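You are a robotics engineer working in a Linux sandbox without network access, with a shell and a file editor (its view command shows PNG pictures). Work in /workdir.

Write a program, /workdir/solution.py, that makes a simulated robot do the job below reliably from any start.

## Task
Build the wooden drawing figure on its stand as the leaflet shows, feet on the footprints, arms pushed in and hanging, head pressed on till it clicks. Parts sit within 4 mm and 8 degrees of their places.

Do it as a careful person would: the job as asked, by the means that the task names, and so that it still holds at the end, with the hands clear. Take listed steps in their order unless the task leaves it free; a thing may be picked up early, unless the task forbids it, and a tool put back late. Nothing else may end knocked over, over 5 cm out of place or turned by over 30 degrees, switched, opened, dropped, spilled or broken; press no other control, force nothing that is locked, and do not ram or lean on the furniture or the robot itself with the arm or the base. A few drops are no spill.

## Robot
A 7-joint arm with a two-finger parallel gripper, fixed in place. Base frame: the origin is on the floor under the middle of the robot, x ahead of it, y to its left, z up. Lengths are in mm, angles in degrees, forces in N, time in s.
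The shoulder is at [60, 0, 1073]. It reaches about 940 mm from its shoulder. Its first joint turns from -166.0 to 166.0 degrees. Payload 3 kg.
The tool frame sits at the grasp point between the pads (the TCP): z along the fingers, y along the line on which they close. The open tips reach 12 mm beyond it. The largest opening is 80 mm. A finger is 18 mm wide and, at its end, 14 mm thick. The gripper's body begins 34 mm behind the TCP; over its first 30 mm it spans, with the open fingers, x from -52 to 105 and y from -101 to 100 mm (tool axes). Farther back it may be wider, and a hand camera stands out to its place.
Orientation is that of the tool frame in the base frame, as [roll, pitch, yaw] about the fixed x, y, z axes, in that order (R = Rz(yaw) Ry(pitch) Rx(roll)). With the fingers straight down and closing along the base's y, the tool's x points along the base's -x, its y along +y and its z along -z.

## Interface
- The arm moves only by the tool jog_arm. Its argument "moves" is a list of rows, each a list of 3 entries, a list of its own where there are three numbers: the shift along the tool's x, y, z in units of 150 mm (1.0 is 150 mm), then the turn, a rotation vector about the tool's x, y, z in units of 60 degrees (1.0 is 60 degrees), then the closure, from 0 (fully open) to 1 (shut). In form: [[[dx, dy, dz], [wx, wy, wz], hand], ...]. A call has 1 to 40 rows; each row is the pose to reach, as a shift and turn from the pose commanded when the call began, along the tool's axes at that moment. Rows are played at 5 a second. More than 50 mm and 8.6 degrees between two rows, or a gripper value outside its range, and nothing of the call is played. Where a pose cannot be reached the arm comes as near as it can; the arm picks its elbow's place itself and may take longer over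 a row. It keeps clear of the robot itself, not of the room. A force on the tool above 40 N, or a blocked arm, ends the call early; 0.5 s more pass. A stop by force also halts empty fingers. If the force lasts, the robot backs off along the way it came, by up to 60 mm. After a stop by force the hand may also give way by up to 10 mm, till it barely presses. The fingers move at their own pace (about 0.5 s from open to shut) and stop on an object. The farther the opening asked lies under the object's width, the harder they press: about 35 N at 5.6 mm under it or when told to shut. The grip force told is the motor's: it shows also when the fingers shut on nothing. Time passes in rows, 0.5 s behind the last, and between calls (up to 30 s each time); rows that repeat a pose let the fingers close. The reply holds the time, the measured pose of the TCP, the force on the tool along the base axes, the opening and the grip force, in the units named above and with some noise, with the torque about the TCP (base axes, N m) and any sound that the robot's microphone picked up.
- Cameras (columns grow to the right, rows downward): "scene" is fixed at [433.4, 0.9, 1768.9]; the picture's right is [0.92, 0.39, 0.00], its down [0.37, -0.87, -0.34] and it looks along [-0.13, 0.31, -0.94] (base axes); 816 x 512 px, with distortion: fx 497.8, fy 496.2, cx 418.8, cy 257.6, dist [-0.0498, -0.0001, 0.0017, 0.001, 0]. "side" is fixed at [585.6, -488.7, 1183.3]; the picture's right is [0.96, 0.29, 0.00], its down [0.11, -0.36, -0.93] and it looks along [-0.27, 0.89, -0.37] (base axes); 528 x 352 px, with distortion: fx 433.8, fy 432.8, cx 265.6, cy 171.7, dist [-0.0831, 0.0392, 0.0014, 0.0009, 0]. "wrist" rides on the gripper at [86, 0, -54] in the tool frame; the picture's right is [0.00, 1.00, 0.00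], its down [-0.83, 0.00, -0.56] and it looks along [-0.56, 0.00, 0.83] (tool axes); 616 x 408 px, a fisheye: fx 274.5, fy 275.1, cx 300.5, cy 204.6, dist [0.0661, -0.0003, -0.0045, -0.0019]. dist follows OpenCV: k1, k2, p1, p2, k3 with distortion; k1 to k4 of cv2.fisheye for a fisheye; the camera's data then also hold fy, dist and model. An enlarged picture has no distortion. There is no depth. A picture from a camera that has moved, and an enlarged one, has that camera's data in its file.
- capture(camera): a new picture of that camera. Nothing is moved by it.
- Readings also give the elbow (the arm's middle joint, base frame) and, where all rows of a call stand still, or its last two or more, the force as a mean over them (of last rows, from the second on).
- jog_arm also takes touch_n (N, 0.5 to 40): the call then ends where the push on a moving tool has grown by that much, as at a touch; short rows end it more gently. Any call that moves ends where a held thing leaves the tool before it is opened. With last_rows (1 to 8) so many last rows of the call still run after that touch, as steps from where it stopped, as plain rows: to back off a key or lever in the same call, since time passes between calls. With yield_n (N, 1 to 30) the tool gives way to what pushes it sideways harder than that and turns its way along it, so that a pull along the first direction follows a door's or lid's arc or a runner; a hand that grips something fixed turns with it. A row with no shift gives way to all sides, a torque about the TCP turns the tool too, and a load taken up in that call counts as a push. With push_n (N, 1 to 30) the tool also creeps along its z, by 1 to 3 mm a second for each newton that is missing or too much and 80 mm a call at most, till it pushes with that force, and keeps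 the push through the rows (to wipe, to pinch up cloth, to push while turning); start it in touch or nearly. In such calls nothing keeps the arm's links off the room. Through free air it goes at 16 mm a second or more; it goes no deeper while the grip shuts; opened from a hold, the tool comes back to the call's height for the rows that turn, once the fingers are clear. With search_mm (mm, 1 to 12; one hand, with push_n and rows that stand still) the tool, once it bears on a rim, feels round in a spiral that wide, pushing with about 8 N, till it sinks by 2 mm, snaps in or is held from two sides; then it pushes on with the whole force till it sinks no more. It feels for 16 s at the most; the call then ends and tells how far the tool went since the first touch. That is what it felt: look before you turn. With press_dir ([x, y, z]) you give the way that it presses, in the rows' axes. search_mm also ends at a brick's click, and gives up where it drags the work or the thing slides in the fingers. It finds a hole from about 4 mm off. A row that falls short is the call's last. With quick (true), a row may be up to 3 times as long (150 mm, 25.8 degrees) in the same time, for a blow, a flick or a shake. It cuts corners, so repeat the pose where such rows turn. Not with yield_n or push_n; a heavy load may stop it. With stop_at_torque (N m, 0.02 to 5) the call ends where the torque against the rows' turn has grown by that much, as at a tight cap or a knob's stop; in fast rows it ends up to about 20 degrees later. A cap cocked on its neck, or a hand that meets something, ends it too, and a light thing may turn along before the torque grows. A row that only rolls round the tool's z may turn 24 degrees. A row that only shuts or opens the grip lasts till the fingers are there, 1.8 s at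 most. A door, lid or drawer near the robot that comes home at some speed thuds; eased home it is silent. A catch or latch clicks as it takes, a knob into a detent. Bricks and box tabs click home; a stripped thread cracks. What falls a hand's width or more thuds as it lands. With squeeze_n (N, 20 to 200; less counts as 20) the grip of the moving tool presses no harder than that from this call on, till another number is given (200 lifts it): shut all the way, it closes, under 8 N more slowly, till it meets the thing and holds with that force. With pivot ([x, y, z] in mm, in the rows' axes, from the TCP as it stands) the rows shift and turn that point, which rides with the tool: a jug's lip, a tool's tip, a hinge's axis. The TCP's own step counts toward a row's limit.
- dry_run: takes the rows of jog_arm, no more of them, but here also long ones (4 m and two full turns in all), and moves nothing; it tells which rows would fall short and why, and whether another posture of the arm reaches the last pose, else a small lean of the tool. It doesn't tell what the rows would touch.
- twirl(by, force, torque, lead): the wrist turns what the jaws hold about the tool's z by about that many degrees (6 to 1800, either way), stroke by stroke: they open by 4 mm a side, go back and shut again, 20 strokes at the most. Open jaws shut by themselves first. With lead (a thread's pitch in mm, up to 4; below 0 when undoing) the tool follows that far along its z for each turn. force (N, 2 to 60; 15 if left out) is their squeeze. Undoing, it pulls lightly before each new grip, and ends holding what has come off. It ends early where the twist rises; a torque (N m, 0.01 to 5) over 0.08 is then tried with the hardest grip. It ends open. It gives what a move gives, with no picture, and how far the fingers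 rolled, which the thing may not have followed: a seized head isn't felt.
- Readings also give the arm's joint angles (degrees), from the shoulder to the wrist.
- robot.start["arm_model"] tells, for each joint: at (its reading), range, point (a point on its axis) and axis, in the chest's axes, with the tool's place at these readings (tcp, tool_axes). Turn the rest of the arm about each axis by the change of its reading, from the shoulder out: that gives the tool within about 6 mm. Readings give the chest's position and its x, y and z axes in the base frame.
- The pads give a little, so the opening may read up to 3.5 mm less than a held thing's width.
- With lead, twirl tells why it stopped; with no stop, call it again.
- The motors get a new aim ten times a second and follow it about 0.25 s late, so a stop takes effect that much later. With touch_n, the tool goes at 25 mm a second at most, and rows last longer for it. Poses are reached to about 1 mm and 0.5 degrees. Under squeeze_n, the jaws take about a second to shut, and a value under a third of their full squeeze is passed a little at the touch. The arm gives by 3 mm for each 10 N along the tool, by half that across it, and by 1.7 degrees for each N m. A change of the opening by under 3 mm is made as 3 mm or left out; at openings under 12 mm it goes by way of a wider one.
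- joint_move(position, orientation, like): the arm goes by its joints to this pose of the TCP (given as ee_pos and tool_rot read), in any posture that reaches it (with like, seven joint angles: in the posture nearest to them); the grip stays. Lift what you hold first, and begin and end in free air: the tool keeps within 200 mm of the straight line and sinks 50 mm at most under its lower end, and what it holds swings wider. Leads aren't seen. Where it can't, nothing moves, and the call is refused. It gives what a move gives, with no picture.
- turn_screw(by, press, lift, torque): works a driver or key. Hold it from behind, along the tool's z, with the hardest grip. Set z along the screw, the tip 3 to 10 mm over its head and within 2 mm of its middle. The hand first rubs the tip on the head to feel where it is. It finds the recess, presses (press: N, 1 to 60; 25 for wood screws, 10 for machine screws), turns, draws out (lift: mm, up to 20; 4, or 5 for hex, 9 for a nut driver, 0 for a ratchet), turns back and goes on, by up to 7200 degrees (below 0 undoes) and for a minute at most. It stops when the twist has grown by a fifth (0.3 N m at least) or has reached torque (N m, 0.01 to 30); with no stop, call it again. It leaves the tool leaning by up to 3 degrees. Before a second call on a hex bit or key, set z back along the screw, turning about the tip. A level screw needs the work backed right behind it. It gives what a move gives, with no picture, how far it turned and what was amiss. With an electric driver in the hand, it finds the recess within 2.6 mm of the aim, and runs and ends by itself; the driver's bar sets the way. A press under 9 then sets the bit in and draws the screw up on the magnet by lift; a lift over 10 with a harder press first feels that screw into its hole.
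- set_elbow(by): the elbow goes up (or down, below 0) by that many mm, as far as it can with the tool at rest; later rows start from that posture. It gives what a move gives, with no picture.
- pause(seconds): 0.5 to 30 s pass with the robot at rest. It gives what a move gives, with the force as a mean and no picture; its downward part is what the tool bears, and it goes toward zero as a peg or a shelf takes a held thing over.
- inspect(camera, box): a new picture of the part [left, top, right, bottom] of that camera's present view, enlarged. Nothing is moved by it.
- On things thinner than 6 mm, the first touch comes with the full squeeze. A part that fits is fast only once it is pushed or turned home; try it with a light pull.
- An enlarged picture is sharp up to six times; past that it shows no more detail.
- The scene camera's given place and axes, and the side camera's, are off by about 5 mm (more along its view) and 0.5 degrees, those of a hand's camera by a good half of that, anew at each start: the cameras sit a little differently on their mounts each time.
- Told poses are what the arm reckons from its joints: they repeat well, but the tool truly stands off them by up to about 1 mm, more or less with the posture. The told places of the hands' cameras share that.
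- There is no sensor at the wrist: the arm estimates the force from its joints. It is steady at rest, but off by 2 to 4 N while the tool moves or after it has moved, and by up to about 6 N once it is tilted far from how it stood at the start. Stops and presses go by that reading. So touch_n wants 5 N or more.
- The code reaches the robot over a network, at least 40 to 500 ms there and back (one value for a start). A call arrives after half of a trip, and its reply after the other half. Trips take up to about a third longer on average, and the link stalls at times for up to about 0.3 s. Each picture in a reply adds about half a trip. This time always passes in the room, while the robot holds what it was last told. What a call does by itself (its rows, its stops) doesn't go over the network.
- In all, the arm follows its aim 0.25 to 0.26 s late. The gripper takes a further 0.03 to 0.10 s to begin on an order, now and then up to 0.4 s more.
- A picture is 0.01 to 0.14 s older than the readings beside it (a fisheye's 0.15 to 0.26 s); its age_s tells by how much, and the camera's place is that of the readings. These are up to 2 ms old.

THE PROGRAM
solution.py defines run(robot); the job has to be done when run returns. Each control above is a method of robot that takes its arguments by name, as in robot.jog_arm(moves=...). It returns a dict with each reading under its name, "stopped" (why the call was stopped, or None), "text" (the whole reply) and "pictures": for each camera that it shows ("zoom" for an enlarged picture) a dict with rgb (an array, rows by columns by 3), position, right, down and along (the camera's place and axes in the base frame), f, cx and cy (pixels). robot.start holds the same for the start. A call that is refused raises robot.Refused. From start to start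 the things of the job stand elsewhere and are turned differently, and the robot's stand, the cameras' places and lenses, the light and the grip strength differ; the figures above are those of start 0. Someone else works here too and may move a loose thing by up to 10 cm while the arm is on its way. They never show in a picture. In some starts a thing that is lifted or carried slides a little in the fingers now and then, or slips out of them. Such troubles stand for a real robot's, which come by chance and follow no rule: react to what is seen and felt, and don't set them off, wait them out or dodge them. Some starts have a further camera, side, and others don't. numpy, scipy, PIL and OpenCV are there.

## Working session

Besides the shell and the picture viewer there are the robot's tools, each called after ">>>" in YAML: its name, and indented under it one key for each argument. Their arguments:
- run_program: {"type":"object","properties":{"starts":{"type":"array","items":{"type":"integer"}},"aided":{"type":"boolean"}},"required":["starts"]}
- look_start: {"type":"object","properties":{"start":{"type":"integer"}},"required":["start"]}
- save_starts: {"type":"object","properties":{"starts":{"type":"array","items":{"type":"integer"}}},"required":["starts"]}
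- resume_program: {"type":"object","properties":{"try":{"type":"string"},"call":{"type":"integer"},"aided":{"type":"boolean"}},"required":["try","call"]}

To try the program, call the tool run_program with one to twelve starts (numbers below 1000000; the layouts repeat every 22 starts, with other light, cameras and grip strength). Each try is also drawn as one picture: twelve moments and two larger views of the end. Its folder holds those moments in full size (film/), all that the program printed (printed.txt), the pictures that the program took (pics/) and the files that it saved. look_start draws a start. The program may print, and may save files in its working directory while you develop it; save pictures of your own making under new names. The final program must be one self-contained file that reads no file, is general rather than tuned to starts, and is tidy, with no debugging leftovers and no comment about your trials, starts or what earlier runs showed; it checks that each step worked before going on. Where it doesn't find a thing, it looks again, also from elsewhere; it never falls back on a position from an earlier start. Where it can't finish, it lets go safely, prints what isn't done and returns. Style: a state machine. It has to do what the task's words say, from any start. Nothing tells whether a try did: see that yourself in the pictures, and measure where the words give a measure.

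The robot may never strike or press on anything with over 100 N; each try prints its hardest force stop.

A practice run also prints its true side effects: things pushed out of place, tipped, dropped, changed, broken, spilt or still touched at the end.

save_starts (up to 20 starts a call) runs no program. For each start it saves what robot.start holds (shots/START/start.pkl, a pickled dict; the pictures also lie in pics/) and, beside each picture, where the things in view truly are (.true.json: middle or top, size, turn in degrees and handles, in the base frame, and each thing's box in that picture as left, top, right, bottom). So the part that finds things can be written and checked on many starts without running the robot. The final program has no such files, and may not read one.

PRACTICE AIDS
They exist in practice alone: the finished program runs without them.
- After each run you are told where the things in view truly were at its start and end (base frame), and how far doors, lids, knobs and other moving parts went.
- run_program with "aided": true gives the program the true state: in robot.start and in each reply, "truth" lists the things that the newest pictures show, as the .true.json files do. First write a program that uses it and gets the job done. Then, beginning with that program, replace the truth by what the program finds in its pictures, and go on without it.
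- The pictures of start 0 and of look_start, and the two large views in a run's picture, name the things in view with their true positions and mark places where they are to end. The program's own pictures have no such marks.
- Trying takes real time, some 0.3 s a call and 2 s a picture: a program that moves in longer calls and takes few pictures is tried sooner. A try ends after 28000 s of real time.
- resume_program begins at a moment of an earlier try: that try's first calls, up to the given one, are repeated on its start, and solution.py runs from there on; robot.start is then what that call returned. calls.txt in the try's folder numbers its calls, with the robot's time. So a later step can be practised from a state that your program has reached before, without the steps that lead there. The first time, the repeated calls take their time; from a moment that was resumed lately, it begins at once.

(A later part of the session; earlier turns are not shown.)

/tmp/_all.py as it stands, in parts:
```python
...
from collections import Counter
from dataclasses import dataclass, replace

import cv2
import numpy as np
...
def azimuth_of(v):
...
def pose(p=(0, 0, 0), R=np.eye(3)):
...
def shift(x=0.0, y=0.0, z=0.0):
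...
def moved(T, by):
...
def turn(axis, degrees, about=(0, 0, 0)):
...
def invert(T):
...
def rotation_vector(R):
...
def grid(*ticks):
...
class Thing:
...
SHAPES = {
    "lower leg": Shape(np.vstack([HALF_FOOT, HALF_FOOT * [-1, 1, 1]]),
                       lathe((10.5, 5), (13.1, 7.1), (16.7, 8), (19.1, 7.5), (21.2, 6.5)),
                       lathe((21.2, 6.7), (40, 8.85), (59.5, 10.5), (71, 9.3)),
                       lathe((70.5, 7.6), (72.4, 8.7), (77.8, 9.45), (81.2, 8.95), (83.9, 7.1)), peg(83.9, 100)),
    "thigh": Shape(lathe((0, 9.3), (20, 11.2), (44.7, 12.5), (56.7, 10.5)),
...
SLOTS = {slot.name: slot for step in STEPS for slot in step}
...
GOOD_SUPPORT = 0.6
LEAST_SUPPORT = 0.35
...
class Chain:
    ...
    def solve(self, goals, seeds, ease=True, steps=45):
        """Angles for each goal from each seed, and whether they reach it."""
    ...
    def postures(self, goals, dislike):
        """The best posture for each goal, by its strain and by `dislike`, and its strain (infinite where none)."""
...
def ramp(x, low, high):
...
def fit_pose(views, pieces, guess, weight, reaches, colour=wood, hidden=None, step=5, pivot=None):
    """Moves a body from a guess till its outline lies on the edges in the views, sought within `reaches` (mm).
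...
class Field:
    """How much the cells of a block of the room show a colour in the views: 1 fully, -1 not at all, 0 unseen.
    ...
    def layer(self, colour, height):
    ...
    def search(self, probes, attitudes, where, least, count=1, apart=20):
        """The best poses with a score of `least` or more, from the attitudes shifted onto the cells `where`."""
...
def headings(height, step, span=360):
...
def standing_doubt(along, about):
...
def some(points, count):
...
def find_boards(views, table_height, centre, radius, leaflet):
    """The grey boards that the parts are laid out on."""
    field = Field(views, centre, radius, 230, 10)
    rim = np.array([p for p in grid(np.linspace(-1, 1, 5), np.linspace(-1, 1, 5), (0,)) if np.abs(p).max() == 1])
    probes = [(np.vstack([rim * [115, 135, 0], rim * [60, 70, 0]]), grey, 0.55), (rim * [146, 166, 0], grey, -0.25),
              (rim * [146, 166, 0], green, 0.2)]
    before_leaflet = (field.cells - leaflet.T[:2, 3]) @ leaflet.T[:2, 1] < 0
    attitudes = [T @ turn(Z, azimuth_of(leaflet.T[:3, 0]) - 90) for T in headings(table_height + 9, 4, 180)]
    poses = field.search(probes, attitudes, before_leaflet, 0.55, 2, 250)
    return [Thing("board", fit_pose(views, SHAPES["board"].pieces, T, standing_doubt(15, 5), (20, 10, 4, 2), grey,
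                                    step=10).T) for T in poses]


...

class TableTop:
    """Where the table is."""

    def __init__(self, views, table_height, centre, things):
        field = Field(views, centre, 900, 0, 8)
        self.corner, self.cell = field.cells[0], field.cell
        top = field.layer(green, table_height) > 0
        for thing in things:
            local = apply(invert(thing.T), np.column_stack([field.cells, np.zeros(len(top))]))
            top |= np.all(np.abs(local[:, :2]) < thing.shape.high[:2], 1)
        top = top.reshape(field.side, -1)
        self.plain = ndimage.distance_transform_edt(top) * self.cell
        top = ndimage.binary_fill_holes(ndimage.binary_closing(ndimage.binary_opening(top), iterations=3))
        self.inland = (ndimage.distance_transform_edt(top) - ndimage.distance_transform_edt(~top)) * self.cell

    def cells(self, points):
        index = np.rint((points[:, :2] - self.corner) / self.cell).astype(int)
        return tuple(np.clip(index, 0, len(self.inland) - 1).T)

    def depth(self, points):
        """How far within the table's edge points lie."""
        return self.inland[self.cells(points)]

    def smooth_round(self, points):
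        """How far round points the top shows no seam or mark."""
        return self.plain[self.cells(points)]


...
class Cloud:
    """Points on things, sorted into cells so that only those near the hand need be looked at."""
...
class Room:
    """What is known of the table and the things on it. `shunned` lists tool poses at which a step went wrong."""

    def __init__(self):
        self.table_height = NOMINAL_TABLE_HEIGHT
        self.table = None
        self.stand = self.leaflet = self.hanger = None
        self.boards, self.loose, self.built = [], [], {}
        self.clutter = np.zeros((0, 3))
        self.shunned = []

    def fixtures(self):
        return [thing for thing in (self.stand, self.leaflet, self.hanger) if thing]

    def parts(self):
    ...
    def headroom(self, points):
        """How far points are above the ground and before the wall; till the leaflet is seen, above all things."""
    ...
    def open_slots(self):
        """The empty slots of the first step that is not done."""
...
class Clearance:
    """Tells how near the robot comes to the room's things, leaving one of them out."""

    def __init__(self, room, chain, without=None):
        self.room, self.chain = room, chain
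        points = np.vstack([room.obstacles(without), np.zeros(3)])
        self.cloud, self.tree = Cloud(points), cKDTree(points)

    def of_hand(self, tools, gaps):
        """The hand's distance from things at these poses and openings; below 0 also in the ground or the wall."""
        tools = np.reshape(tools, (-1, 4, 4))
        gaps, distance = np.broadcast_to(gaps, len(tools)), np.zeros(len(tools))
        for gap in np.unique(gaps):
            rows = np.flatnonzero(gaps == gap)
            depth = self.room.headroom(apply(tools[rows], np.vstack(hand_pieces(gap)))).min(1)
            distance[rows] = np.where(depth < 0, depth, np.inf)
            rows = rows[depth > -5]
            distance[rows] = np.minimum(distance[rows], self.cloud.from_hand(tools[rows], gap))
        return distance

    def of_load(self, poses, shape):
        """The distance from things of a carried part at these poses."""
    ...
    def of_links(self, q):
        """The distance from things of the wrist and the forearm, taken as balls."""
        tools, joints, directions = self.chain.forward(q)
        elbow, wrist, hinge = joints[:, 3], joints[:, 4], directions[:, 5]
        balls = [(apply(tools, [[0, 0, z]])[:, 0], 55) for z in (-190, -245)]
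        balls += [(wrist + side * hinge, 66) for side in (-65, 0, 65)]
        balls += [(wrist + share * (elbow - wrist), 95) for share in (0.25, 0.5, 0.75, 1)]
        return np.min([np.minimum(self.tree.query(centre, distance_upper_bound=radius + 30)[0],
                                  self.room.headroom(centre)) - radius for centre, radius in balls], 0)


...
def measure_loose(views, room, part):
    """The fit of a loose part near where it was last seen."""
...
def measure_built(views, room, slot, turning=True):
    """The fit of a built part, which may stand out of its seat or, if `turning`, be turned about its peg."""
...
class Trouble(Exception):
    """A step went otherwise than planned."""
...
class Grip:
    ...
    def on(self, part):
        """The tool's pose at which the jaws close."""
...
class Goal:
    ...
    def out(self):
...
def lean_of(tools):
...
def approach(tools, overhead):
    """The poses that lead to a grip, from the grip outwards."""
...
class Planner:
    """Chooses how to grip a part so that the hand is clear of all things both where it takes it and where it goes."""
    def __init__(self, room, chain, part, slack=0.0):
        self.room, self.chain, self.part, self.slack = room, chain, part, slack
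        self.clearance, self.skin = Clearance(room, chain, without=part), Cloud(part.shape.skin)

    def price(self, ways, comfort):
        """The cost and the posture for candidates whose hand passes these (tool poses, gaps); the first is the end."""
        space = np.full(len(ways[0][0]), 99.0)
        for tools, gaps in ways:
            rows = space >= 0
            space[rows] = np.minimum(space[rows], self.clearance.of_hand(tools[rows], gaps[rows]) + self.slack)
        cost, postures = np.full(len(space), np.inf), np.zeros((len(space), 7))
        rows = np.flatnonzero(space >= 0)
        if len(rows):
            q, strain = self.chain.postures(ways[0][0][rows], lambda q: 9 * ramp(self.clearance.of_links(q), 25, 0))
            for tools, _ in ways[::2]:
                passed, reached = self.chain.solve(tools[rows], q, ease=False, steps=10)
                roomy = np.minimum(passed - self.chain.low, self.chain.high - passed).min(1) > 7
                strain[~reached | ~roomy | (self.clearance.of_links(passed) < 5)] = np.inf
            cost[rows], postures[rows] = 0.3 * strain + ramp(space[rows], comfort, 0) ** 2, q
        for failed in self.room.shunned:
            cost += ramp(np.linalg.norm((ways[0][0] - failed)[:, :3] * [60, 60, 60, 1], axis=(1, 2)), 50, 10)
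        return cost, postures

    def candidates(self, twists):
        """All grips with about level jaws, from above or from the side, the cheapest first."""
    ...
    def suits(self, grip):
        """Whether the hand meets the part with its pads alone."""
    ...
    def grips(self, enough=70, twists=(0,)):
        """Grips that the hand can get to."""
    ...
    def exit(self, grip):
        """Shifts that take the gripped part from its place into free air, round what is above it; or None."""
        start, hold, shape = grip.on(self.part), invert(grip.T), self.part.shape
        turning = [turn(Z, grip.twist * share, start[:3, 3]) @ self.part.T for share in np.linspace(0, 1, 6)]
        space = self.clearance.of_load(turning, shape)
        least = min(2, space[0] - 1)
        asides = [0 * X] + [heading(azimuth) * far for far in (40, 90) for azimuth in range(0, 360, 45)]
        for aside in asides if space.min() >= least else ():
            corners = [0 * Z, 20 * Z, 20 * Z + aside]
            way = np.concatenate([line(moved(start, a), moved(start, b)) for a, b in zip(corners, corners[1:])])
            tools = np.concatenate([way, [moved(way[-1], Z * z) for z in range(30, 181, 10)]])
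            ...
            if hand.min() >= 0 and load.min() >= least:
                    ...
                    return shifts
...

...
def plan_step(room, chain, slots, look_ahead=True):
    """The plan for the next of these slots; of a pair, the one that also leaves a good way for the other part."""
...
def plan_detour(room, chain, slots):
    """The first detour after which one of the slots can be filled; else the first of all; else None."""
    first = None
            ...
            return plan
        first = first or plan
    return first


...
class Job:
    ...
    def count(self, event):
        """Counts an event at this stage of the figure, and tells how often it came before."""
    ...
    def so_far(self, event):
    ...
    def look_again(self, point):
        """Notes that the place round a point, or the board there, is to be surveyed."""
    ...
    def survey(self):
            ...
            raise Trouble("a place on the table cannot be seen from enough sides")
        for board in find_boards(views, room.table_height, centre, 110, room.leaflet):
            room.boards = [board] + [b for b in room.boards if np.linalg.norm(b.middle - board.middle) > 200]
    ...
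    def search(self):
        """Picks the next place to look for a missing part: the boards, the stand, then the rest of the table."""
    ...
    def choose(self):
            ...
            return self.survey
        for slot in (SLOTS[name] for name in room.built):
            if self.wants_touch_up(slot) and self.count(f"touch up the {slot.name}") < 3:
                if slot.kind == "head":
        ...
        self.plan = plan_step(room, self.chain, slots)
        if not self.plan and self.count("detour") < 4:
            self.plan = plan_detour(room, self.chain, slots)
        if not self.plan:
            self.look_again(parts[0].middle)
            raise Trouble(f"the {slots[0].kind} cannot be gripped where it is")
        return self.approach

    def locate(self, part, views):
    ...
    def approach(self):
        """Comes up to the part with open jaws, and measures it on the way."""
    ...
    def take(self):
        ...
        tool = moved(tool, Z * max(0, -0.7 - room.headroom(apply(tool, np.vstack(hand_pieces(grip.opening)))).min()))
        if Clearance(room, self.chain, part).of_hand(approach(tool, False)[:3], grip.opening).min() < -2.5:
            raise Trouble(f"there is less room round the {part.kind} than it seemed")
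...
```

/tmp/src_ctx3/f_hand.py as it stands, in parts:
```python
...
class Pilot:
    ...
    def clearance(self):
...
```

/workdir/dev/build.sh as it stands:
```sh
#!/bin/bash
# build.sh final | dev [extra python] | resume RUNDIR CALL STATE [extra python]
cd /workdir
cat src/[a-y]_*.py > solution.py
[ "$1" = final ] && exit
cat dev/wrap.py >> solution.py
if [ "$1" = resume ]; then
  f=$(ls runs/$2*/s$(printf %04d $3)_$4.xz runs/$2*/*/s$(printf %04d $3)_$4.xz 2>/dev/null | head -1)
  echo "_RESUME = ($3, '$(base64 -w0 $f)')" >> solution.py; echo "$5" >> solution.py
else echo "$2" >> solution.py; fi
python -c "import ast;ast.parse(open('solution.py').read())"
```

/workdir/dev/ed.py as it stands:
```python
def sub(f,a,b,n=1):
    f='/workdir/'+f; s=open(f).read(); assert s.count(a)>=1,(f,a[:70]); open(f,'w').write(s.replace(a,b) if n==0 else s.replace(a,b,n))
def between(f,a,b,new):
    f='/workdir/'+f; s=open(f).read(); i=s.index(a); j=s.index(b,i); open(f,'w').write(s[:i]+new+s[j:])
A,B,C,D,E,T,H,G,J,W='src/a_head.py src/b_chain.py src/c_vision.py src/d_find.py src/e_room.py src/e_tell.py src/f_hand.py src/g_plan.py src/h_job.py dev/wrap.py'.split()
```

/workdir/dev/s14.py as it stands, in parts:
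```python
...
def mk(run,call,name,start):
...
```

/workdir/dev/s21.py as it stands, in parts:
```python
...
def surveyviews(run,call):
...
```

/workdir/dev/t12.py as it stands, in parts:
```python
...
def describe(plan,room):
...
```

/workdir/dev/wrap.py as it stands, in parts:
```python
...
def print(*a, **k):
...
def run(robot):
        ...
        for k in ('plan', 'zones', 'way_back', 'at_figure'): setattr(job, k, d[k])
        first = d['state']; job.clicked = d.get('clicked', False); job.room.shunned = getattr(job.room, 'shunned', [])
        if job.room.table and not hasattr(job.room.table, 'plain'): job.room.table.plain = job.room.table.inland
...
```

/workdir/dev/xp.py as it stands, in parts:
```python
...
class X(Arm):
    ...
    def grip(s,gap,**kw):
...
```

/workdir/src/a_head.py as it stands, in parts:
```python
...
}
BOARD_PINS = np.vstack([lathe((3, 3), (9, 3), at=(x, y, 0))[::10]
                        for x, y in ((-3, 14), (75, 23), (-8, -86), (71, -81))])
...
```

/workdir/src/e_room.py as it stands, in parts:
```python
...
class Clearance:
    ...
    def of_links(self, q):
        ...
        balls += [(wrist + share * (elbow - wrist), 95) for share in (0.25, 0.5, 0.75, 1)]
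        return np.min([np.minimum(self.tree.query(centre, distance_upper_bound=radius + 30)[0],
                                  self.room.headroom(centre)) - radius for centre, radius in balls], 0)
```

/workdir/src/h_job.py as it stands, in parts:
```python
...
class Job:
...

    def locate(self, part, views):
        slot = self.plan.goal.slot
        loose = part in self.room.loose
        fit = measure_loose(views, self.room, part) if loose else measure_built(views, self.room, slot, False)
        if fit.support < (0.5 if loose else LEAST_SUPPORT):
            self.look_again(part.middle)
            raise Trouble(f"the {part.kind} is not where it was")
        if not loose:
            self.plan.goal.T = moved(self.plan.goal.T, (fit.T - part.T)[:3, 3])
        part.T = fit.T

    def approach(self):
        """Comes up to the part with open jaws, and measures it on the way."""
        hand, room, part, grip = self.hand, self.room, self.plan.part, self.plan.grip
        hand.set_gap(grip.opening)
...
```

```bash
cd /workdir/dev && cat > s23.py <<'E'
from s14 import *
d,h,P=mk('037_start14',420,'choose',14); room=d['room']; part=[p for p in room.loose if p.kind=='chest block'][0]
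print(part.T[:3,3],azimuth_of(part.T[:3,0]),room.hanger.T[:3,3],azimuth_of(room.hanger.T[:3,0]),len(room.clutter),room.leaflet.T[:3,3],azimuth_of(room.leaflet.T[:3,0]))
pl=Planner(room,h.chain,part); c=pl.candidates((0,)); tools=np.array([g.on(part) for g in c]); gaps=np.array([g.opening for g in c])
sp=pl.clearance.of_hand(tools,gaps); print(len(c),(sp>=0).sum(),[(sp>=-k).sum() for k in (1,2,3,5)])
rows=[i for i in np.flatnonzero(sp>=0) if pl.suits(c[i])]; print(len(rows))
for i in rows[:25]:
    w=[[round(float(pl.clearance.of_hand(t,gaps[i])[0])) for t in approach(tools[i],o)] for o in (0,1)]
    print(c[i].width,c[i].opening,'z %.0f lean %.0f from %.0f'%(c[i].T[2,3],lean_of(tools[i]),azimuth_of(-tools[i][:3,2])),'cam %.1f'%tools[i][2,0],w,h.chain.postures(tools[i],lambda q:np.zeros(len(q)))[1])
g=pl.grips(); print(len(g),[pl.exit(x) is not None for x in g])
E
python s23.py
```

```text
[ 629.6  -139.65  748.66] 161.04842486273216 [ 607.   -200.98  748.59] 87.14397310587229 0 [744.22 101.09 740.15] -89.08075280239456
2486 572 [np.int64(676), np.int64(730), np.int64(772), np.int64(880)]
50
62 78 z 49 lean 20 from 71 cam -0.3 [[1, 1, 6, 19, 30, 30, 30], [1, 1, 6, 18, 30, 30, 30]] [0.36]
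62 78 z 47 lean 20 from 71 cam -0.3 [[1, 1, 6, 17, 30, 30, 30], [1, 1, 6, 15, 30, 30, 30]] [0.35]
62 78 z 49 lean 30 from 71 cam -0.5 [[12, 12, 18, 30, 30, 30, 30], [12, 12, 18, 29, 30, 30, 30]] [0.58]
62 78 z 47 lean 30 from 71 cam -0.5 [[12, 12, 18, 30, 30, 30, 30], [12, 12, 18, 27, 30, 30, 30]] [0.58]
62 78 z 52 lean 20 from 71 cam -0.3 [[1, 1, 7, 22, 30, 30, 30], [1, 1, 7, 20, 30, 30, 30]] [0.36]
62 78 z 48 lean 40 from 71 cam -0.6 [[21, 21, 30, 30, 30, 30, 30], [21, 21, 30, 30, 30, 30, 30]] [0.77]
62 78 z 46 lean 40 from 71 cam -0.6 [[21, 21, 30, 30, 30, 30, 30], [21, 21, 30, 30, 30, 30, 30]] [0.77]
62 78 z 51 lean 30 from 71 cam -0.5 [[12, 12, 20, 30, 30, 30, 30], [12, 12, 20, 30, 30, 30, 30]] [0.59]
62 71 z 49 lean 20 from 71 cam -0.3 [[1, 1, 6, 19, 30, 30, 30], [1, 1, 6, 18, 30, 29, 30]] [0.36]
62 71 z 47 lean 20 from 71 cam -0.3 [[1, 1, 6, 17, 30, 30, 30], [1, 1, 6, 15, 30, 29, 30]] [0.35]
62 78 z 50 lean 40 from 71 cam -0.6 [[21, 21, 30, 30, 30, 30, 30], [21, 21, 30, 30, 30, 30, 30]] [0.78]
62 71 z 49 lean 30 from 71 cam -0.5 [[12, 12, 18, 30, 30, 30, 30], [12, 12, 18, 29, 30, 30, 30]] [0.58]
62 71 z 47 lean 30 from 71 cam -0.5 [[12, 12, 18, 30, 30, 30, 30], [12, 12, 18, 27, 30, 30, 30]] [0.58]
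62 71 z 52 lean 20 from 71 cam -0.3 [[1, 1, 7, 22, 30, 30, 30], [1, 1, 7, 20, 30, 30, 30]] [0.36]
37 53 z 47 lean 60 from -19 cam 0.9 [[0, 8, 13, 5, -2, -2, -4], [0, 8, 13, 15, 14, 14, 23]] [inf]
37 53 z 47 lean 60 from 161 cam 0.9 [[0, 6, 14, 24, 30, 30, 30], [0, 6, 14, 14, 8, 4, 15]] [inf]
62 71 z 48 lean 40 from 71 cam -0.6 [[21, 21, 30, 30, 30, 30, 30], [21, 21, 30, 30, 30, 30, 30]] [0.77]
37 53 z 46 lean 60 from -19 cam 0.9 [[0, 8, 13, 6, -1, -2, -4], [0, 8, 13, 12, 13, 13, 22]] [inf]
62 71 z 46 lean 40 from 71 cam -0.6 [[21, 21, 30, 30, 30, 30, 30], [21, 21, 30, 30, 30, 30, 30]] [0.77]
62 71 z 51 lean 30 from 71 cam -0.5 [[12, 12, 20, 30, 30, 30, 30], [12, 12, 20, 30, 30, 30, 30]] [0.59]
37 53 z 48 lean 60 from -19 cam 0.9 [[0, 8, 11, 5, -2, -2, -4], [0, 8, 11, 15, 16, 16, 26]] [inf]
37 53 z 48 lean 60 from 161 cam 0.9 [[1, 7, 14, 26, 30, 30, 30], [1, 7, 14, 14, 8, 7, 17]] [inf]
62 71 z 50 lean 40 from 71 cam -0.6 [[21, 21, 30, 30, 30, 30, 30], [21, 21, 30, 30, 30, 30, 30]] [0.78]
37 53 z 46 lean 70 from -19 cam 0.9 [[0, 4, -4, -10, -10, -10, -6], [0, 4, -4, 8, 17, 17, 24]] [inf]
37 53 z 45 lean 70 from -19 cam 0.9 [[0, 7, -1, -8, -10, -10, -7], [0, 7, -1, 8, 16, 16, 22]] [inf]
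6 [False, False, False, False, False, False]
```

```bash
cd /workdir/dev && cat >> s23.py <<'E'
print([(x.width,round(float(lean_of(x.on(part))))) for x in g])
i=rows[2]; q,s=h.chain.postures(tools[i],lambda q: 9*ramp(pl.clearance.of_links(q),25,0)); print(q,s,h.chain.low,h.chain.high)
for t in approach(tools[i][None],False)[::2]:
    p,ok=h.chain.solve(t,q,ease=False,steps=10); print(p,ok,pl.clearance.of_links(p))
x=g[0]; start=x.on(part); ts=np.array([moved(start,Z*z) for z in range(0,181,20)])
print(pl.clearance.of_hand(ts,x.width),pl.clearance.of_load(ts@invert(x.T),part.shape),h.chain.solve(ts,[x.q]*len(ts),ease=False,steps=15)[1],x.q)
E
python s23.py | tail -9
```

```text
37 53 z 45 lean 70 from -19 cam 0.9 [[0, 7, -1, -8, -10, -10, -7], [0, 7, -1, 8, 16, 16, 22]] [inf]
6 [False, False, False, False, False, False]
[(62, 20), (62, 20), (62, 20), (62, 20), (62, 20), (62, 20)]
[[ 42.86  53.71 -51.49 112.97  17.45  40.58  96.24]] [0.58] [-164.  -99. -164.    6. -164.  -33. -209.] [164.  99. 164. 174. 164. 179. 119.]
[[ 42.86  53.71 -51.49 112.97  17.45  40.58  96.24]] [ True] [-12.39]
[[ 46.93  50.32 -54.89 112.7   15.43  45.39  97.53]] [ True] [-2.23]
[[ 51.06  47.   -58.43 111.32  13.16  51.1   98.99]] [ True] [20.65]
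[[ 54.6   44.16 -61.53 108.79  11.02  57.14 100.37]] [ True] [189.25]
[ 1.47 -5.37 -0.73  5.65 19.44 19.08 19.07 30.   30.   30.  ] [30.35 30.35 30.36 18.08 12.5  12.45 13.45 15.97 20.08 33.23] [ True  True  True  True  True  True  True  True  True  True] [ 28.51  42.   -38.45 115.64   9.31  35.27  97.79]
```

```bash
cd /workdir/dev && cat > p7.py <<'E'
from ed import *
# ---- slack
sub(E,'''    """What is known of the table and the things on it. `shunned` lists tool poses at which a step went wrong."""
''','''    """What is known of the table and the things on it.

    `shunned` lists tool poses at which a step went wrong. Plans may cut the safety margins by `slack`.
    """
''')
sub(E,'''        self.shunned = []
''','''        self.shunned, self.slack = [], 0
''')
sub(E,'''    """Tells how near the robot comes to the room's things, leaving one of them out."""

    def __init__(self, room, chain, without=None):
        self.room, self.chain = room, chain
''','''    """Tells how near the robot comes to the room's things, leaving one of them out; `slack` cuts the margins."""

    def __init__(self, room, chain, without=None, slack=0):
        self.room, self.chain, self.slack = room, chain, slack
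''')
sub(E,'''        return distance

    def of_load''','''        return distance + self.slack

    def of_load''')
sub(E,'''self.room.headroom(centre)) - radius for centre, radius in balls], 0)''','''self.room.headroom(centre)) - radius for centre, radius in balls], 0) + 3 * self.slack''')
sub(G,'''        self.room, self.chain, self.part, self.slack = room, chain, part, slack
        self.clearance, self.skin = Clearance(room, chain, without=part), Cloud(part.shape.skin)
''','''        self.room, self.chain, self.part = room, chain, part
        self.clearance, self.skin = Clearance(room, chain, part, room.slack + slack), Cloud(part.shape.skin)
''')
sub(G,"self.clearance.of_hand(tools[rows], gaps[rows]) + self.slack)","self.clearance.of_hand(tools[rows], gaps[rows]))")
sub(G,'''    """The first detour after which one of the slots can be filled; else the first of all; else None."""''','''    """The first detour after which one of the slots can be filled; with slack, else the first of all; else None."""''')
sub(G,'''        first = first or plan
    return first
''','''        first = first or plan
    return first if room.slack else None
''')
sub(G,'''        for aside in asides if space.min() >= least else ():
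            corners = [0 * Z, 20 * Z, 20 * Z + aside]
''','''        for rise, aside in product((20, 4), asides) if space.min() >= least else ():
            corners = [0 * Z, rise * Z, rise * Z + aside]
''')
sub(A,"from dataclasses import dataclass, replace\n","from dataclasses import dataclass, replace\nfrom itertools import product\n")
sub(J,'''        for slot in (SLOTS[name] for name in room.built):
            if self.wants''','''        room.slack = 2 if self.so_far("no grip") else 0
        for slot in (SLOTS[name] for name in room.built):
            if self.wants''')
sub(J,'''        if not self.plan:
            self.look_again(parts[0].middle)
''','''        if not self.plan:
            self.count("no grip")
            self.look_again(parts[0].middle)
''')
sub(J,'''self.count("detour") < 4''','''self.count("detour") < 6''')
sub(J,'''        if Clearance(room, self.chain, part).of_hand(approach(tool, False)[:3], grip.opening).min() < -2.5:''',
'''        if Clearance(room, self.chain, part, room.slack).of_hand(approach(tool, False)[:3], grip.opening).min() < -2.5:''')
# ---- boards and hanger
between(D,'''    return [Thing("board", fit_pose''','class TableTop','''    fits = [fit_pose(views, SHAPES["board"].pieces, T, standing_doubt(15, 5), (20, 10, 4, 2), grey, step=10)
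            for T in poses]
    return [Thing("board", fit.T) for fit in fits if fit.support > LEAST_SUPPORT]


def find_hanger(views, board):
    """The dark T that stands on one of the boards; or None."""
    shape = SHAPES["hanger"]
    field = Field(views, board.T[:3, 3], 190, 50, 5, strict=True)
    core = np.vstack([grid((0,), (0,), np.arange(40, 150, 10)), grid(np.arange(-24, 25, 8), (-5, 5), (140,))])
    probes = [(core, dark, 0.6), (some(shape.around[shape.around[:, 2] > 90], 40), dark, -0.4)]
    height = board.T[2, 3]
    spots = field.search(probes, headings(height, 15, 180), field.layer(dark, height + 140) > -0.5, 0.2, 3)
    fits = [fit_pose(views, shape.pieces, pose(T[:3, 3], board.T[:3, :3]) @ turn(Z, yaw), standing_doubt(8, 10),
                     (12, 8, 4, 2, 1), dark) for T in spots for yaw in (0, 90)]
    best = max(fits, key=lambda fit: fit.support, default=None)
    return Thing("hanger", best.T) if best and best.support > GOOD_SUPPORT else None


''')
sub(J,"find_boards(views, room.table_height, centre, 110, room.leaflet)","find_boards(views, room.table_height, centre, 200, room.leaflet)")
sub(W,"job.room.shunned = getattr(job.room, 'shunned', [])","job.room.shunned = getattr(job.room, 'shunned', []); job.room.slack = getattr(job.room, 'slack', 0)")
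E
python p7.py; echo "Room.slack=0" >> lib.py; cat > s24.py <<'E'
from s21 import *
d,h,P=mk('037_start14',420,'choose',14); room=d['room']
for room.slack in (0,2):
    t=time.time(); p=plan_step(room,h.chain,room.open_slots()); print(p and describe(p,room),time.time()-t)
import lib
_fp=fit_pose; LOG=[]
def fp(views,pieces,*a,**k):
    f=_fp(views,pieces,*a,**k)
    if pieces is SHAPES['board'].pieces: LOG.append('B%.2f'%f.support)
    if pieces is SHAPES['hanger'].pieces: LOG.append('%.2f'%f.support)
    return f
lib.fit_pose=fp
for run in ['037_start14','037_start1','037_start10','037_start11','037_start12','037_start13','037_start15','036_start3','036_start5','036_start7','036_start9']:
  for f in sorted(glob.glob('../runs/%s/s*_survey.xz'%run))[:8 if run=='037_start14' else 3]:
    call=int(f.split('/')[-1][1:5]); d,views=surveyviews(run,call); room=d['room']; c=d['zones'][0]; LOG.clear(); out=[]
    for b in find_boards(views,room.table_height,c,200,room.leaflet):
        hg=find_hanger(views,b)
        if hg: L=invert(b.T)@hg.T; out.append((L[:2,3].round().tolist(),round(azimuth_of(L[:3,0]))))
    print(run[4:],call,out,' '.join(LOG))
E
timeout 570 python s24.py
```

```text
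chest block     tilt   0 cost  1.71 | tcp z  49.2 lean  20 open 62/78 | pick lean 20 | place lean 20 from   90 cam down spin 180 | exit (array([40.,  0., 74.]), 0, False) 2.5603857040405273
chest block     tilt   0 cost  1.47 | tcp z  49.2 lean  20 open 62/78 | pick lean 20 | place lean 20 from   90 cam down spin 180 | exit (array([40.,  0., 74.]), 0, False) 5.1800713539123535
start14 39 [([-20.0, 75.0], 0)] B0.58 0.94 0.50 0.94 0.50 0.94 0.17
start14 61 [] B0.76
start14 421 [([-20.0, 75.0], 0)] B0.72 0.93 0.39 0.93 0.39 0.93 0.17
start14 443 [([-20.0, 74.0], 0)] B0.71 0.84 0.36
start14 493 [([-20.0, 75.0], 0)] B0.65 0.95 0.45 0.95 0.45
start14 517 [([-20.0, 75.0], 0)] B0.69 0.93 0.21 0.93 0.21 0.94 0.34
start14 544 [([-20.0, 75.0], 0)] B0.68 0.92 0.37 0.92 0.37 0.92 0.17
start14 571 [([-20.0, 74.0], 0)] B0.71 0.89 0.40 0.89 0.40 0.89 0.39
start1 39 [([-20.0, 75.0], 0)] B0.74 0.94 0.48 0.95 0.48 0.95 0.48
start1 63 [] B0.70
start1 480 [([-20.0, 75.0], 0)] B0.85 0.90 0.40 0.90 0.40 0.90 0.42
start10 39 [([-20.0, 75.0], 1)] B0.62 0.82 0.47 0.82 0.47
start10 61 [] B0.77
start10 500 [([-20.0, 75.0], 0)] B0.75 0.91 0.47 0.91 0.47
start11 39 [([-20.0, 75.0], 0)] B0.65 0.99 0.47 0.99 0.47 0.99 0.17
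start11 61 [] B0.69
start11 702 [([-20.0, 75.0], 0)] B0.72 0.98 0.58 0.98 0.58 0.98 0.58
start12 39 [([-20.0, 75.0], 0)] B0.66 0.93 0.48 0.93 0.48
start12 62 [] B0.73
start12 480 [([-20.0, 75.0], 0)] B0.69 0.98 0.51 0.98 0.51 0.99 0.51
start13 39 [([-20.0, 75.0], 0)] B0.62 0.97 0.49 0.97 0.49 0.97 0.50
start13 61 [] B0.76
start15 44 [([-20.0, 75.0], 0)] B0.67 0.79 0.48 0.79 0.48
start15 66 [] B0.77
start15 931 [([-20.0, 75.0], 0)] B0.71 0.73 0.50 0.73 0.50
start3 38 [([-20.0, 75.0], 0)] B0.64 0.93 0.45 0.93 0.45 0.93 0.45
start3 59 [] B0.77
start3 155 [] B0.69
start5 38 [([-20.0, 75.0], 0)] B0.66 0.84 0.28 0.84 0.11 0.84 0.24
start5 60 [] B0.76
start5 325 [([-20.0, 75.0], 0)] B0.77 0.93 0.43 0.93 0.26 0.93 0.17
start7 40 [([-20.0, 75.0], 0)] B0.61 0.96 0.46 0.96 0.46 0.96 0.46
start7 62 [] B0.68
start7 106 [] B0.68
start9 39 [([-20.0, 75.0], 0)] B0.62 0.91 0.45 0.91 0.45 0.28 0.15
start9 61 [] B0.74
start9 751 [([-20.0, 75.0], 0)] B0.71 0.96 0.51 0.96 0.51 0.96 0.51
```

```bash
cd /workdir/dev && cat > p8.py <<'E'
from ed import *
between(D,'def find_hanger(','class TableTop','''def find_hanger(views, board):
    """The dark T that is fixed to one of the boards; or None."""
    fits = [fit_pose(views, SHAPES["hanger"].pieces, board.T @ turn(Z, yaw) @ HANGER_ON_BOARD, standing_doubt(5, 4),
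                     (10, 6, 4, 2, 1), dark) for yaw in (0, 180)]
    best = max(fits, key=lambda fit: fit.support)
    return Thing("hanger", best.T) if best.support > 0.5 else None


''')
sub(A,'''BOARD_PINS =''','''HANGER_ON_BOARD = shift(-20, 75)
BOARD_PINS =''')
between(J,'    def locate(self','    def approach(self','''    def locate(self, part, views):
        """Measures the part that is about to be gripped."""
        loose, goal = part in self.room.loose, self.plan.goal
        fit = measure_loose(views, self.room, part) if loose else measure_built(views, self.room, goal.slot, False)
        if fit.support < (0.5 if loose else LEAST_SUPPORT):
            self.look_again(part.middle)
            raise Trouble(f"the {part.kind} is not where it was")
        if not loose:
            goal.T = moved(goal.T, (fit.T - part.T)[:3, 3])
        turned, part.T = rotation_vector(fit.T[:3, :3] @ part.T[:3, :3].T), fit.T
        if np.linalg.norm(turned) > 20:
            raise Trouble(f"the {part.kind} lies otherwise than it seemed")

''')
sub(E,'''        return np.min([np.minimum(self.tree.query(centre, distance_upper_bound=radius + 30)[0],
                                  self.room.headroom(centre)) - radius for centre, radius in balls], 0) + 3 * self.slack''',
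'''        gaps = [np.minimum(self.tree.query(centre, distance_upper_bound=radius + 30)[0], self.room.headroom(centre))
                - radius for centre, radius in balls]
        return np.min(gaps, 0) + 3 * self.slack''')
sub(J,'''        if Clearance(room, self.chain, part, room.slack).of_hand(approach(tool, False)[:3], grip.opening).min() < -2.5:''',
'''        clearance = Clearance(room, self.chain, part, room.slack + 2.5)
        if clearance.of_hand(approach(tool, False)[:3], grip.opening).min() < 0:''')
E
python p8.py; sed -i '2,4d' s24.py; sed -i "s/\[:8 if run=='037_start14' else 3\]/[:2]/" s24.py; python s24.py | awk '{printf "%s | ",$0} NR%2==0{print ""}'; cd ..; dev/build.sh dev && awk 'length>120{print FILENAME": "FNR}' src/*.py
```

```text
start14 39 [([-20.0, 75.0], 0)] B0.58 0.94 0.02 | start14 61 [] B0.76 0.01 0.01 | 
start1 39 [([-20.0, 75.0], 0)] B0.74 0.95 0.03 | start1 63 [] B0.70 0.01 0.02 | 
start10 39 [([-20.0, 75.0], 1)] B0.62 0.83 0.03 | start10 61 [] B0.77 0.01 0.02 | 
start11 39 [([-20.0, 75.0], 0)] B0.65 0.99 0.03 | start11 61 [] B0.69 0.02 0.04 | 
start12 39 [([-20.0, 75.0], 0)] B0.66 0.93 0.03 | start12 62 [] B0.73 0.01 0.03 | 
start13 39 [([-20.0, 75.0], 0)] B0.62 0.97 0.06 | start13 61 [] B0.76 0.00 0.02 | 
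start15 44 [([-20.0, 75.0], 0)] B0.67 0.79 0.00 | start15 66 [] B0.77 0.00 0.00 | 
start3 38 [([-20.0, 75.0], 0)] B0.64 0.93 0.03 | start3 59 [] B0.77 0.01 0.02 | 
start5 38 [([-20.0, 75.0], 0)] B0.66 0.84 0.04 | start5 60 [] B0.76 0.00 0.02 | 
start7 40 [([-20.0, 75.0], 0)] B0.61 0.96 0.01 | start7 62 [] B0.68 0.03 0.01 | 
start9 39 [([-20.0, 75.0], 0)] B0.62 0.91 0.04 | start9 61 [] B0.74 0.08 0.07 | 
```

```bash
cd /workdir && sed -i 's/if best.support > 0.5 else None/if best.support > LEAST_SUPPORT else None/' src/d_find.py && dev/build.sh dev
```

```text
(no output)
```

>>> run_program:
  starts: [22,24,26,28,30,36]

```text
start 22: the program ran to its end; ended at 948 s after 782 calls; force stops 0; side effects: none; picture: runs/038_start22/film.png
truly, at the start (base frame, mm): figure stand middle [384.0, 360.0, 761.0], turned -32.0 degrees; wooden lower leg middle [187.0, 592.0, 799.0], turned 89.0 degrees; wooden thigh middle [117.0, 540.0, 791.0], turned -82.0 degrees; wooden arm middle [524.0, 243.0, 756.0], turned -102.0 degrees; wooden lower leg middle [174.0, 711.0, 799.0], turned -113.0 degrees; wooden thigh middle [86.0, 738.0, 791.0], turned 71.0 degrees; wooden arm middle [494.0, 141.0, 756.0], turned 138.0 degrees; wooden hip block middle [636.0, 153.0, 784.0], turned -63.0 degrees; wooden waist ball middle [133.0, 461.0, 758.0], turned -126.0 degrees; wooden chest block middle [593.0, 50.0, 786.0], turned -36.0 degrees; wooden head middle [529.0, 103.0, 762.0], turned 14.0 degrees; leg parts board middle [140.0, 642.0, 749.0], turned -45.0 degrees
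truly, at the end (base frame, mm): figure stand middle [384.0, 360.0, 761.0], turned -32.0 degrees; wooden lower leg middle [363.0, 359.0, 812.0], turned -32.0 degrees; wooden thigh middle [369.0, 370.0, 888.0], turned 148.0 degrees; wooden arm middle [411.0, 343.0, 954.0], turned 148.0 degrees; wooden lower leg middle [392.0, 341.0, 812.0], turned -32.0 degrees; wooden thigh middle [399.0, 352.0, 888.0], turned 160.0 degrees; wooden arm middle [358.0, 378.0, 954.0], turned -33.0 degrees; wooden hip block middle [384.0, 361.0, 952.0], turned -31.0 degrees; wooden waist ball middle [384.0, 361.0, 960.0], turned 145.0 degrees; wooden chest block middle [384.0, 361.0, 1006.0], turned -33.0 degrees; wooden head middle [384.0, 361.0, 1057.0], turned 6.0 degrees; drawing figure leaflet middle [580.0, 609.0, 873.0], turned -47.0 degrees
TROUBLES []
MISFIT {'right lower leg': [0.1, -0.0], 'left lower leg': [0.1, 0.1], 'right thigh': [0.4, 0.0], 'left thigh': [1.2, 0.0], 'hip block': [-1.0, -0.4], 'waist ball': [-0.4, 0.0], 'chest block': [0.2, -1.7], 'head': [-0.5, 0.0], 'left arm': [0.8, -0.0], 'right arm': [-1.2, -0.1]}
The figure is built.

start 24: the program ran to its end; ended at 1332 s after 831 calls; force stops 0; side effects: none; picture: runs/038_start24/film.png
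truly, at the start (base frame, mm): figure stand middle [481.0, 146.0, 761.0], turned -112.0 degrees; wooden lower leg middle [367.0, 520.0, 799.0], turned -42.0 degrees; wooden thigh middle [445.0, 507.0, 791.0], turned 59.0 degrees; wooden arm middle [453.0, -234.0, 752.0], turned -37.0 degrees; wooden lower leg middle [581.0, 575.0, 799.0], turned -80.0 degrees; wooden thigh middle [539.0, 513.0, 791.0], turned 126.0 degrees; wooden arm middle [539.0, -119.0, 756.0], turned 31.0 degrees; wooden hip block middle [516.0, -200.0, 784.0], turned 97.0 degrees; wooden waist ball middle [599.0, 481.0, 758.0], turned 80.0 degrees; wooden chest block middle [389.0, -134.0, 786.0], turned 34.0 degrees; wooden head middle [595.0, -219.0, 762.0], turned -178.0 degrees; leg parts board middle [503.0, 505.0, 749.0], turned -90.0 degrees
truly, at the end (base frame, mm): figure stand middle [481.0, 146.0, 761.0], turned -112.0 degrees; wooden lower leg middle [463.0, 135.0, 812.0], turned -112.0 degrees; wooden thigh middle [475.0, 131.0, 888.0], turned 115.0 degrees; wooden arm middle [495.0, 176.0, 954.0], turned -113.0 degrees; wooden lower leg middle [476.0, 167.0, 812.0], turned -112.0 degrees; wooden thigh middle [488.0, 162.0, 888.0], turned -3.0 degrees; wooden arm middle [470.0, 117.0, 954.0], turned 67.0 degrees; wooden hip block middle [482.0, 146.0, 952.0], turned -112.0 degrees; wooden waist ball middle [482.0, 146.0, 960.0], turned 166.0 degrees; wooden chest block middle [482.0, 146.0, 1006.0], turned 67.0 degrees; wooden head middle [482.0, 146.0, 1057.0], turned -13.0 degrees; body parts board middle [496.0, -119.0, 820.0], turned -85.0 degrees
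TROUBLES []
MISFIT {'left lower leg': [-0.1, -0.3], 'right lower leg': [0.0, 0.4], 'left thigh': [0.1, 0.0], 'right thigh': [0.9, 0.0], 'hip block': [-0.9, -1.5], 'waist ball': [-0.8, 0.0], 'chest block': [0.7, -2.0], 'head': [-0.2, 0.0], 'right arm': [0.4, -0.5], 'left arm': [-0.2, 0.5]}
The figure is built.

start 26: the program ran to its end; ended at 591 s after 445 calls; force stops 0; side effects: none; picture: runs/038_start26/film.png
truly, at the start (base frame, mm): figure stand middle [646.0, -39.0, 761.0], turned -87.0 degrees; wooden lower leg middle [570.0, 301.0, 799.0], turned -76.0 degrees; wooden thigh middle [680.0, 304.0, 791.0], turned -121.0 degrees; wooden arm middle [636.0, -389.0, 756.0], turned 36.0 degrees; wooden lower leg middle [531.0, 493.0, 750.0], turned 134.0 degrees; wooden thigh middle [640.0, 250.0, 791.0], turned -18.0 degrees; wooden arm middle [544.0, -293.0, 756.0], turned -49.0 degrees; wooden hip block middle [550.0, -366.0, 784.0], turned -159.0 degrees; wooden waist ball middle [728.0, 387.0, 758.0], turned 60.0 degrees; wooden chest block middle [757.0, -383.0, 786.0], turned 67.0 degrees; wooden head middle [725.0, -235.0, 762.0], turned 89.0 degrees; leg parts board middle [653.0, 305.0, 749.0], turned -90.0 degrees
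truly, at the end (base frame, mm): figure stand middle [646.0, -39.0, 761.0], turned -87.0 degrees; wooden lower leg middle [633.0, -23.0, 812.0], turned -86.0 degrees; wooden thigh middle [680.0, 304.0, 791.0], turned -121.0 degrees; wooden arm middle [636.0, -389.0, 756.0], turned 36.0 degrees; wooden lower leg middle [724.0, 22.0, 750.0], turned 141.0 degrees; wooden thigh middle [640.0, 250.0, 791.0], turned -19.0 degrees; wooden arm middle [544.0, -293.0, 756.0], turned -49.0 degrees; wooden hip block middle [550.0, -366.0, 784.0], turned -159.0 degrees; wooden waist ball middle [728.0, 387.0, 758.0], turned 60.0 degrees; wooden chest block middle [757.0, -383.0, 786.0], turned 67.0 degrees; wooden head middle [725.0, -235.0, 762.0], turned 89.0 degrees; drawing figure leaflet middle [940.0, 17.0, 873.0], turned -92.0 degrees
TROUBLES ['2 find_stand: the stand is not in sight', '108 carry: the part slipped out of the fingers', '184 choose: the lower leg cannot be gripped where it is', '210 choose: the lower leg cannot be gripped where it is', '237 choose: the lower leg cannot be gripped where it is', '262 choose: the lower leg cannot be gripped where it is', '288 choose: the lower leg cannot be gripped where it is', '315 choose: the lower leg cannot be gripped where it is', '340 choose: the lower leg cannot be gripped where it is', '366 choose: the lower leg cannot be gripped where it is', '393 choose: the lower leg cannot be gripped where it is', '418 choose: the lower leg cannot be gripped where it is', '444 choose: the lower leg cannot be gripped where it is']
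MISFIT {'right lower leg': [-0.4, 0.7]}
Not done: the left lower leg is not on the figure; the right thigh is not on the figure; the left thigh is not on the figure; the hip block is not on the figure; the waist ball is not on the figure; the chest block is not on the figure; the head is not on the figure; the right arm is not on the figure; the left arm is not on the figure.

start 28: the program ran to its end; ended at 1177 s after 923 calls; force stops 0; side effects: none; picture: runs/038_start28/film.png
truly, at the start (base frame, mm): figure stand middle [410.0, 378.0, 761.0], turned -38.0 degrees; wooden lower leg middle [267.0, 687.0, 799.0], turned 117.0 degrees; wooden thigh middle [202.0, 662.0, 791.0], turned -61.0 degrees; wooden arm middle [698.0, 114.0, 754.0], turned -28.0 degrees; wooden lower leg middle [12.0, 575.0, 799.0], turned -3.0 degrees; wooden thigh middle [194.0, 721.0, 791.0], turned -31.0 degrees; wooden arm middle [661.0, 242.0, 752.0], turned 128.0 degrees; wooden hip block middle [463.0, 182.0, 784.0], turned -33.0 degrees; wooden waist ball middle [122.0, 730.0, 758.0], turned -98.0 degrees; wooden chest block middle [737.0, 196.0, 786.0], turned -21.0 degrees; wooden head middle [624.0, 114.0, 762.0], turned 159.0 degrees; drawing figure leaflet middle [514.0, 670.0, 873.0], turned -44.0 degrees; body parts board middle [577.0, 191.0, 820.0], turned -48.0 degrees; leg parts board middle [140.0, 642.0, 749.0], turned -45.0 degrees
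truly, at the end (base frame, mm): figure stand middle [410.0, 378.0, 761.0], turned -39.0 degrees; wooden lower leg middle [415.0, 358.0, 812.0], turned -40.0 degrees; wooden thigh middle [396.0, 389.0, 889.0], turned -127.0 degrees; wooden arm middle [591.0, 378.0, 753.0], turned 3.0 degrees; wooden lower leg middle [387.0, 380.0, 812.0], turned -47.0 degrees; wooden thigh middle [423.0, 367.0, 889.0], turned 174.0 degrees; wooden arm middle [477.0, 276.0, 769.0], turned 131.0 degrees; wooden hip block middle [318.0, 215.0, 757.0], turned -34.0 degrees; wooden waist ball middle [313.0, 208.0, 757.0], turned 147.0 degrees; wooden chest block middle [430.0, 259.0, 758.0], turned -140.0 degrees; wooden head middle [463.0, 219.0, 763.0], turned -138.0 degrees; body parts board middle [578.0, 185.0, 820.0], turned -47.0 degrees
TROUBLES ['275 carry: the part slipped out of the fingers', '478 approach: something has been moved', '665 carry: the part slipped out of the fingers', '695 approach: something has been moved', '753 align: the chest block is not where it was', '780 align: the chest block is not where it was', '806 align: the chest block is not where it was', '898 align: the chest block is not where it was']
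MISFIT {'left lower leg': [0.6, -0.9], 'right lower leg': [0.6, 0.4], 'right thigh': [0.2, 0.0], 'left thigh': [0.2, 0.0], 'hip block': [-0.8, 0.3], 'waist ball': [0.1, 0.0], 'chest block': [0.5, 0.4], 'head': [-0.3, 0.0]}
Not done: the right arm is not on the figure; the left arm is not on the figure.

start 30: the program ran to its end; ended at 1111 s after 820 calls; force stops 0; side effects: none; picture: runs/038_start30/film.png
truly, at the start (base frame, mm): figure stand middle [705.0, 91.0, 761.0], turned -92.0 degrees; wooden lower leg middle [784.0, 390.0, 799.0], turned -154.0 degrees; wooden thigh middle [665.0, 462.0, 791.0], turned 146.0 degrees; wooden arm middle [629.0, -278.0, 756.0], turned -106.0 degrees; wooden lower leg middle [600.0, 522.0, 799.0], turned 62.0 degrees; wooden thigh middle [772.0, 484.0, 791.0], turned 93.0 degrees; wooden arm middle [682.0, -87.0, 756.0], turned 66.0 degrees; wooden hip block middle [768.0, -203.0, 784.0], turned 68.0 degrees; wooden waist ball middle [588.0, 433.0, 758.0], turned 28.0 degrees; wooden chest block middle [739.0, -287.0, 786.0], turned -123.0 degrees; wooden head middle [688.0, -159.0, 762.0], turned 140.0 degrees; leg parts board middle [703.0, 455.0, 749.0], turned -90.0 degrees
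truly, at the end (base frame, mm): figure stand middle [705.0, 91.0, 761.0], turned -92.0 degrees; wooden lower leg middle [693.0, 75.0, 812.0], turned -92.0 degrees; wooden thigh middle [705.0, 74.0, 888.0], turned 155.0 degrees; wooden arm middle [707.0, 122.0, 954.0], turned -92.0 degrees; wooden lower leg middle [694.0, 109.0, 812.0], turned -93.0 degrees; wooden thigh middle [706.0, 109.0, 888.0], turned -106.0 degrees; wooden arm middle [703.0, 58.0, 954.0], turned 88.0 degrees; wooden hip block middle [706.0, 91.0, 952.0], turned 88.0 degrees; wooden waist ball middle [706.0, 91.0, 960.0], turned 26.0 degrees; wooden chest block middle [706.0, 91.0, 1006.0], turned -92.0 degrees; wooden head middle [706.0, 91.0, 1057.0], turned 65.0 degrees; body parts board middle [703.0, -174.0, 820.0], turned -97.0 degrees
TROUBLES []
MISFIT {'right lower leg': [0.1, -0.7], 'left lower leg': [0.2, 0.3], 'right thigh': [1.3, 0.0], 'left thigh': [0.1, 0.0], 'hip block': [-0.9, 0.7], 'waist ball': [-0.5, 0.0], 'chest block': [0.3, 0.3], 'head': [-0.3, 0.0], 'right arm': [-0.7, -0.0], 'left arm': [1.5, -1.4]}
The figure is built.

start 36: the program ran to its end; ended at 1447 s after 1093 calls; force stops 0; side effects: none; picture: runs/038_start36/film.png
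truly, at the start (base frame, mm): figure stand middle [527.0, 87.0, 761.0], turned -96.0 degrees; wooden lower leg middle [420.0, 348.0, 799.0], turned 160.0 degrees; wooden thigh middle [612.0, 421.0, 791.0], turned -90.0 degrees; wooden arm middle [451.0, -340.0, 753.0], turned 23.0 degrees; wooden lower leg middle [445.0, 515.0, 799.0], turned -119.0 degrees; wooden thigh middle [628.0, 488.0, 791.0], turned -137.0 degrees; wooden arm middle [605.0, -326.0, 755.0], turned 163.0 degrees; wooden hip block middle [544.0, -325.0, 784.0], turned -52.0 degrees; wooden waist ball middle [520.0, 544.0, 755.0], turned 26.0 degrees; wooden chest block middle [629.0, -139.0, 786.0], turned -18.0 degrees; wooden head middle [554.0, -205.0, 762.0], turned 142.0 degrees; leg parts board middle [553.0, 405.0, 749.0], turned -90.0 degrees; drawing figure leaflet middle [837.0, 103.0, 873.0], turned -89.0 degrees
truly, at the end (base frame, mm): figure stand middle [527.0, 87.0, 761.0], turned -96.0 degrees; wooden lower leg middle [516.0, 105.0, 812.0], turned -96.0 degrees; wooden thigh middle [525.0, 70.0, 888.0], turned 9.0 degrees; wooden arm middle [524.0, 55.0, 954.0], turned 86.0 degrees; wooden lower leg middle [513.0, 71.0, 812.0], turned -97.0 degrees; wooden thigh middle [528.0, 104.0, 888.0], turned -33.0 degrees; wooden arm middle [530.0, 119.0, 954.0], turned -95.0 degrees; wooden hip block middle [527.0, 87.0, 952.0], turned -96.0 degrees; wooden waist ball middle [527.0, 87.0, 960.0], turned 29.0 degrees; wooden chest block middle [527.0, 87.0, 1006.0], turned 85.0 degrees; wooden head middle [527.0, 87.0, 1057.0], turned -23.0 degrees; drawing figure leaflet middle [837.0, 103.0, 873.0], turned -89.0 degrees
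TROUBLES ['151 take: the part slipped out of the fingers', '479 carry: the part slipped out of the fingers', '515 take: the part slipped out of the fingers', '600 choose: the head cannot be gripped where it is', '772 approach: something has been moved']
MISFIT {'left lower leg': [-0.8, -1.0], 'right lower leg': [-0.7, 1.0], 'left thigh': [0.6, 0.0], 'right thigh': [1.1, 0.0], 'hip block': [-0.9, -0.2], 'waist ball': [0.2, 0.0], 'chest block': [0.6, 1.5], 'head': [-0.4, 0.0], 'left arm': [0.2, -0.1], 'right arm': [-0.4, -0.5]}
The figure is built.
```

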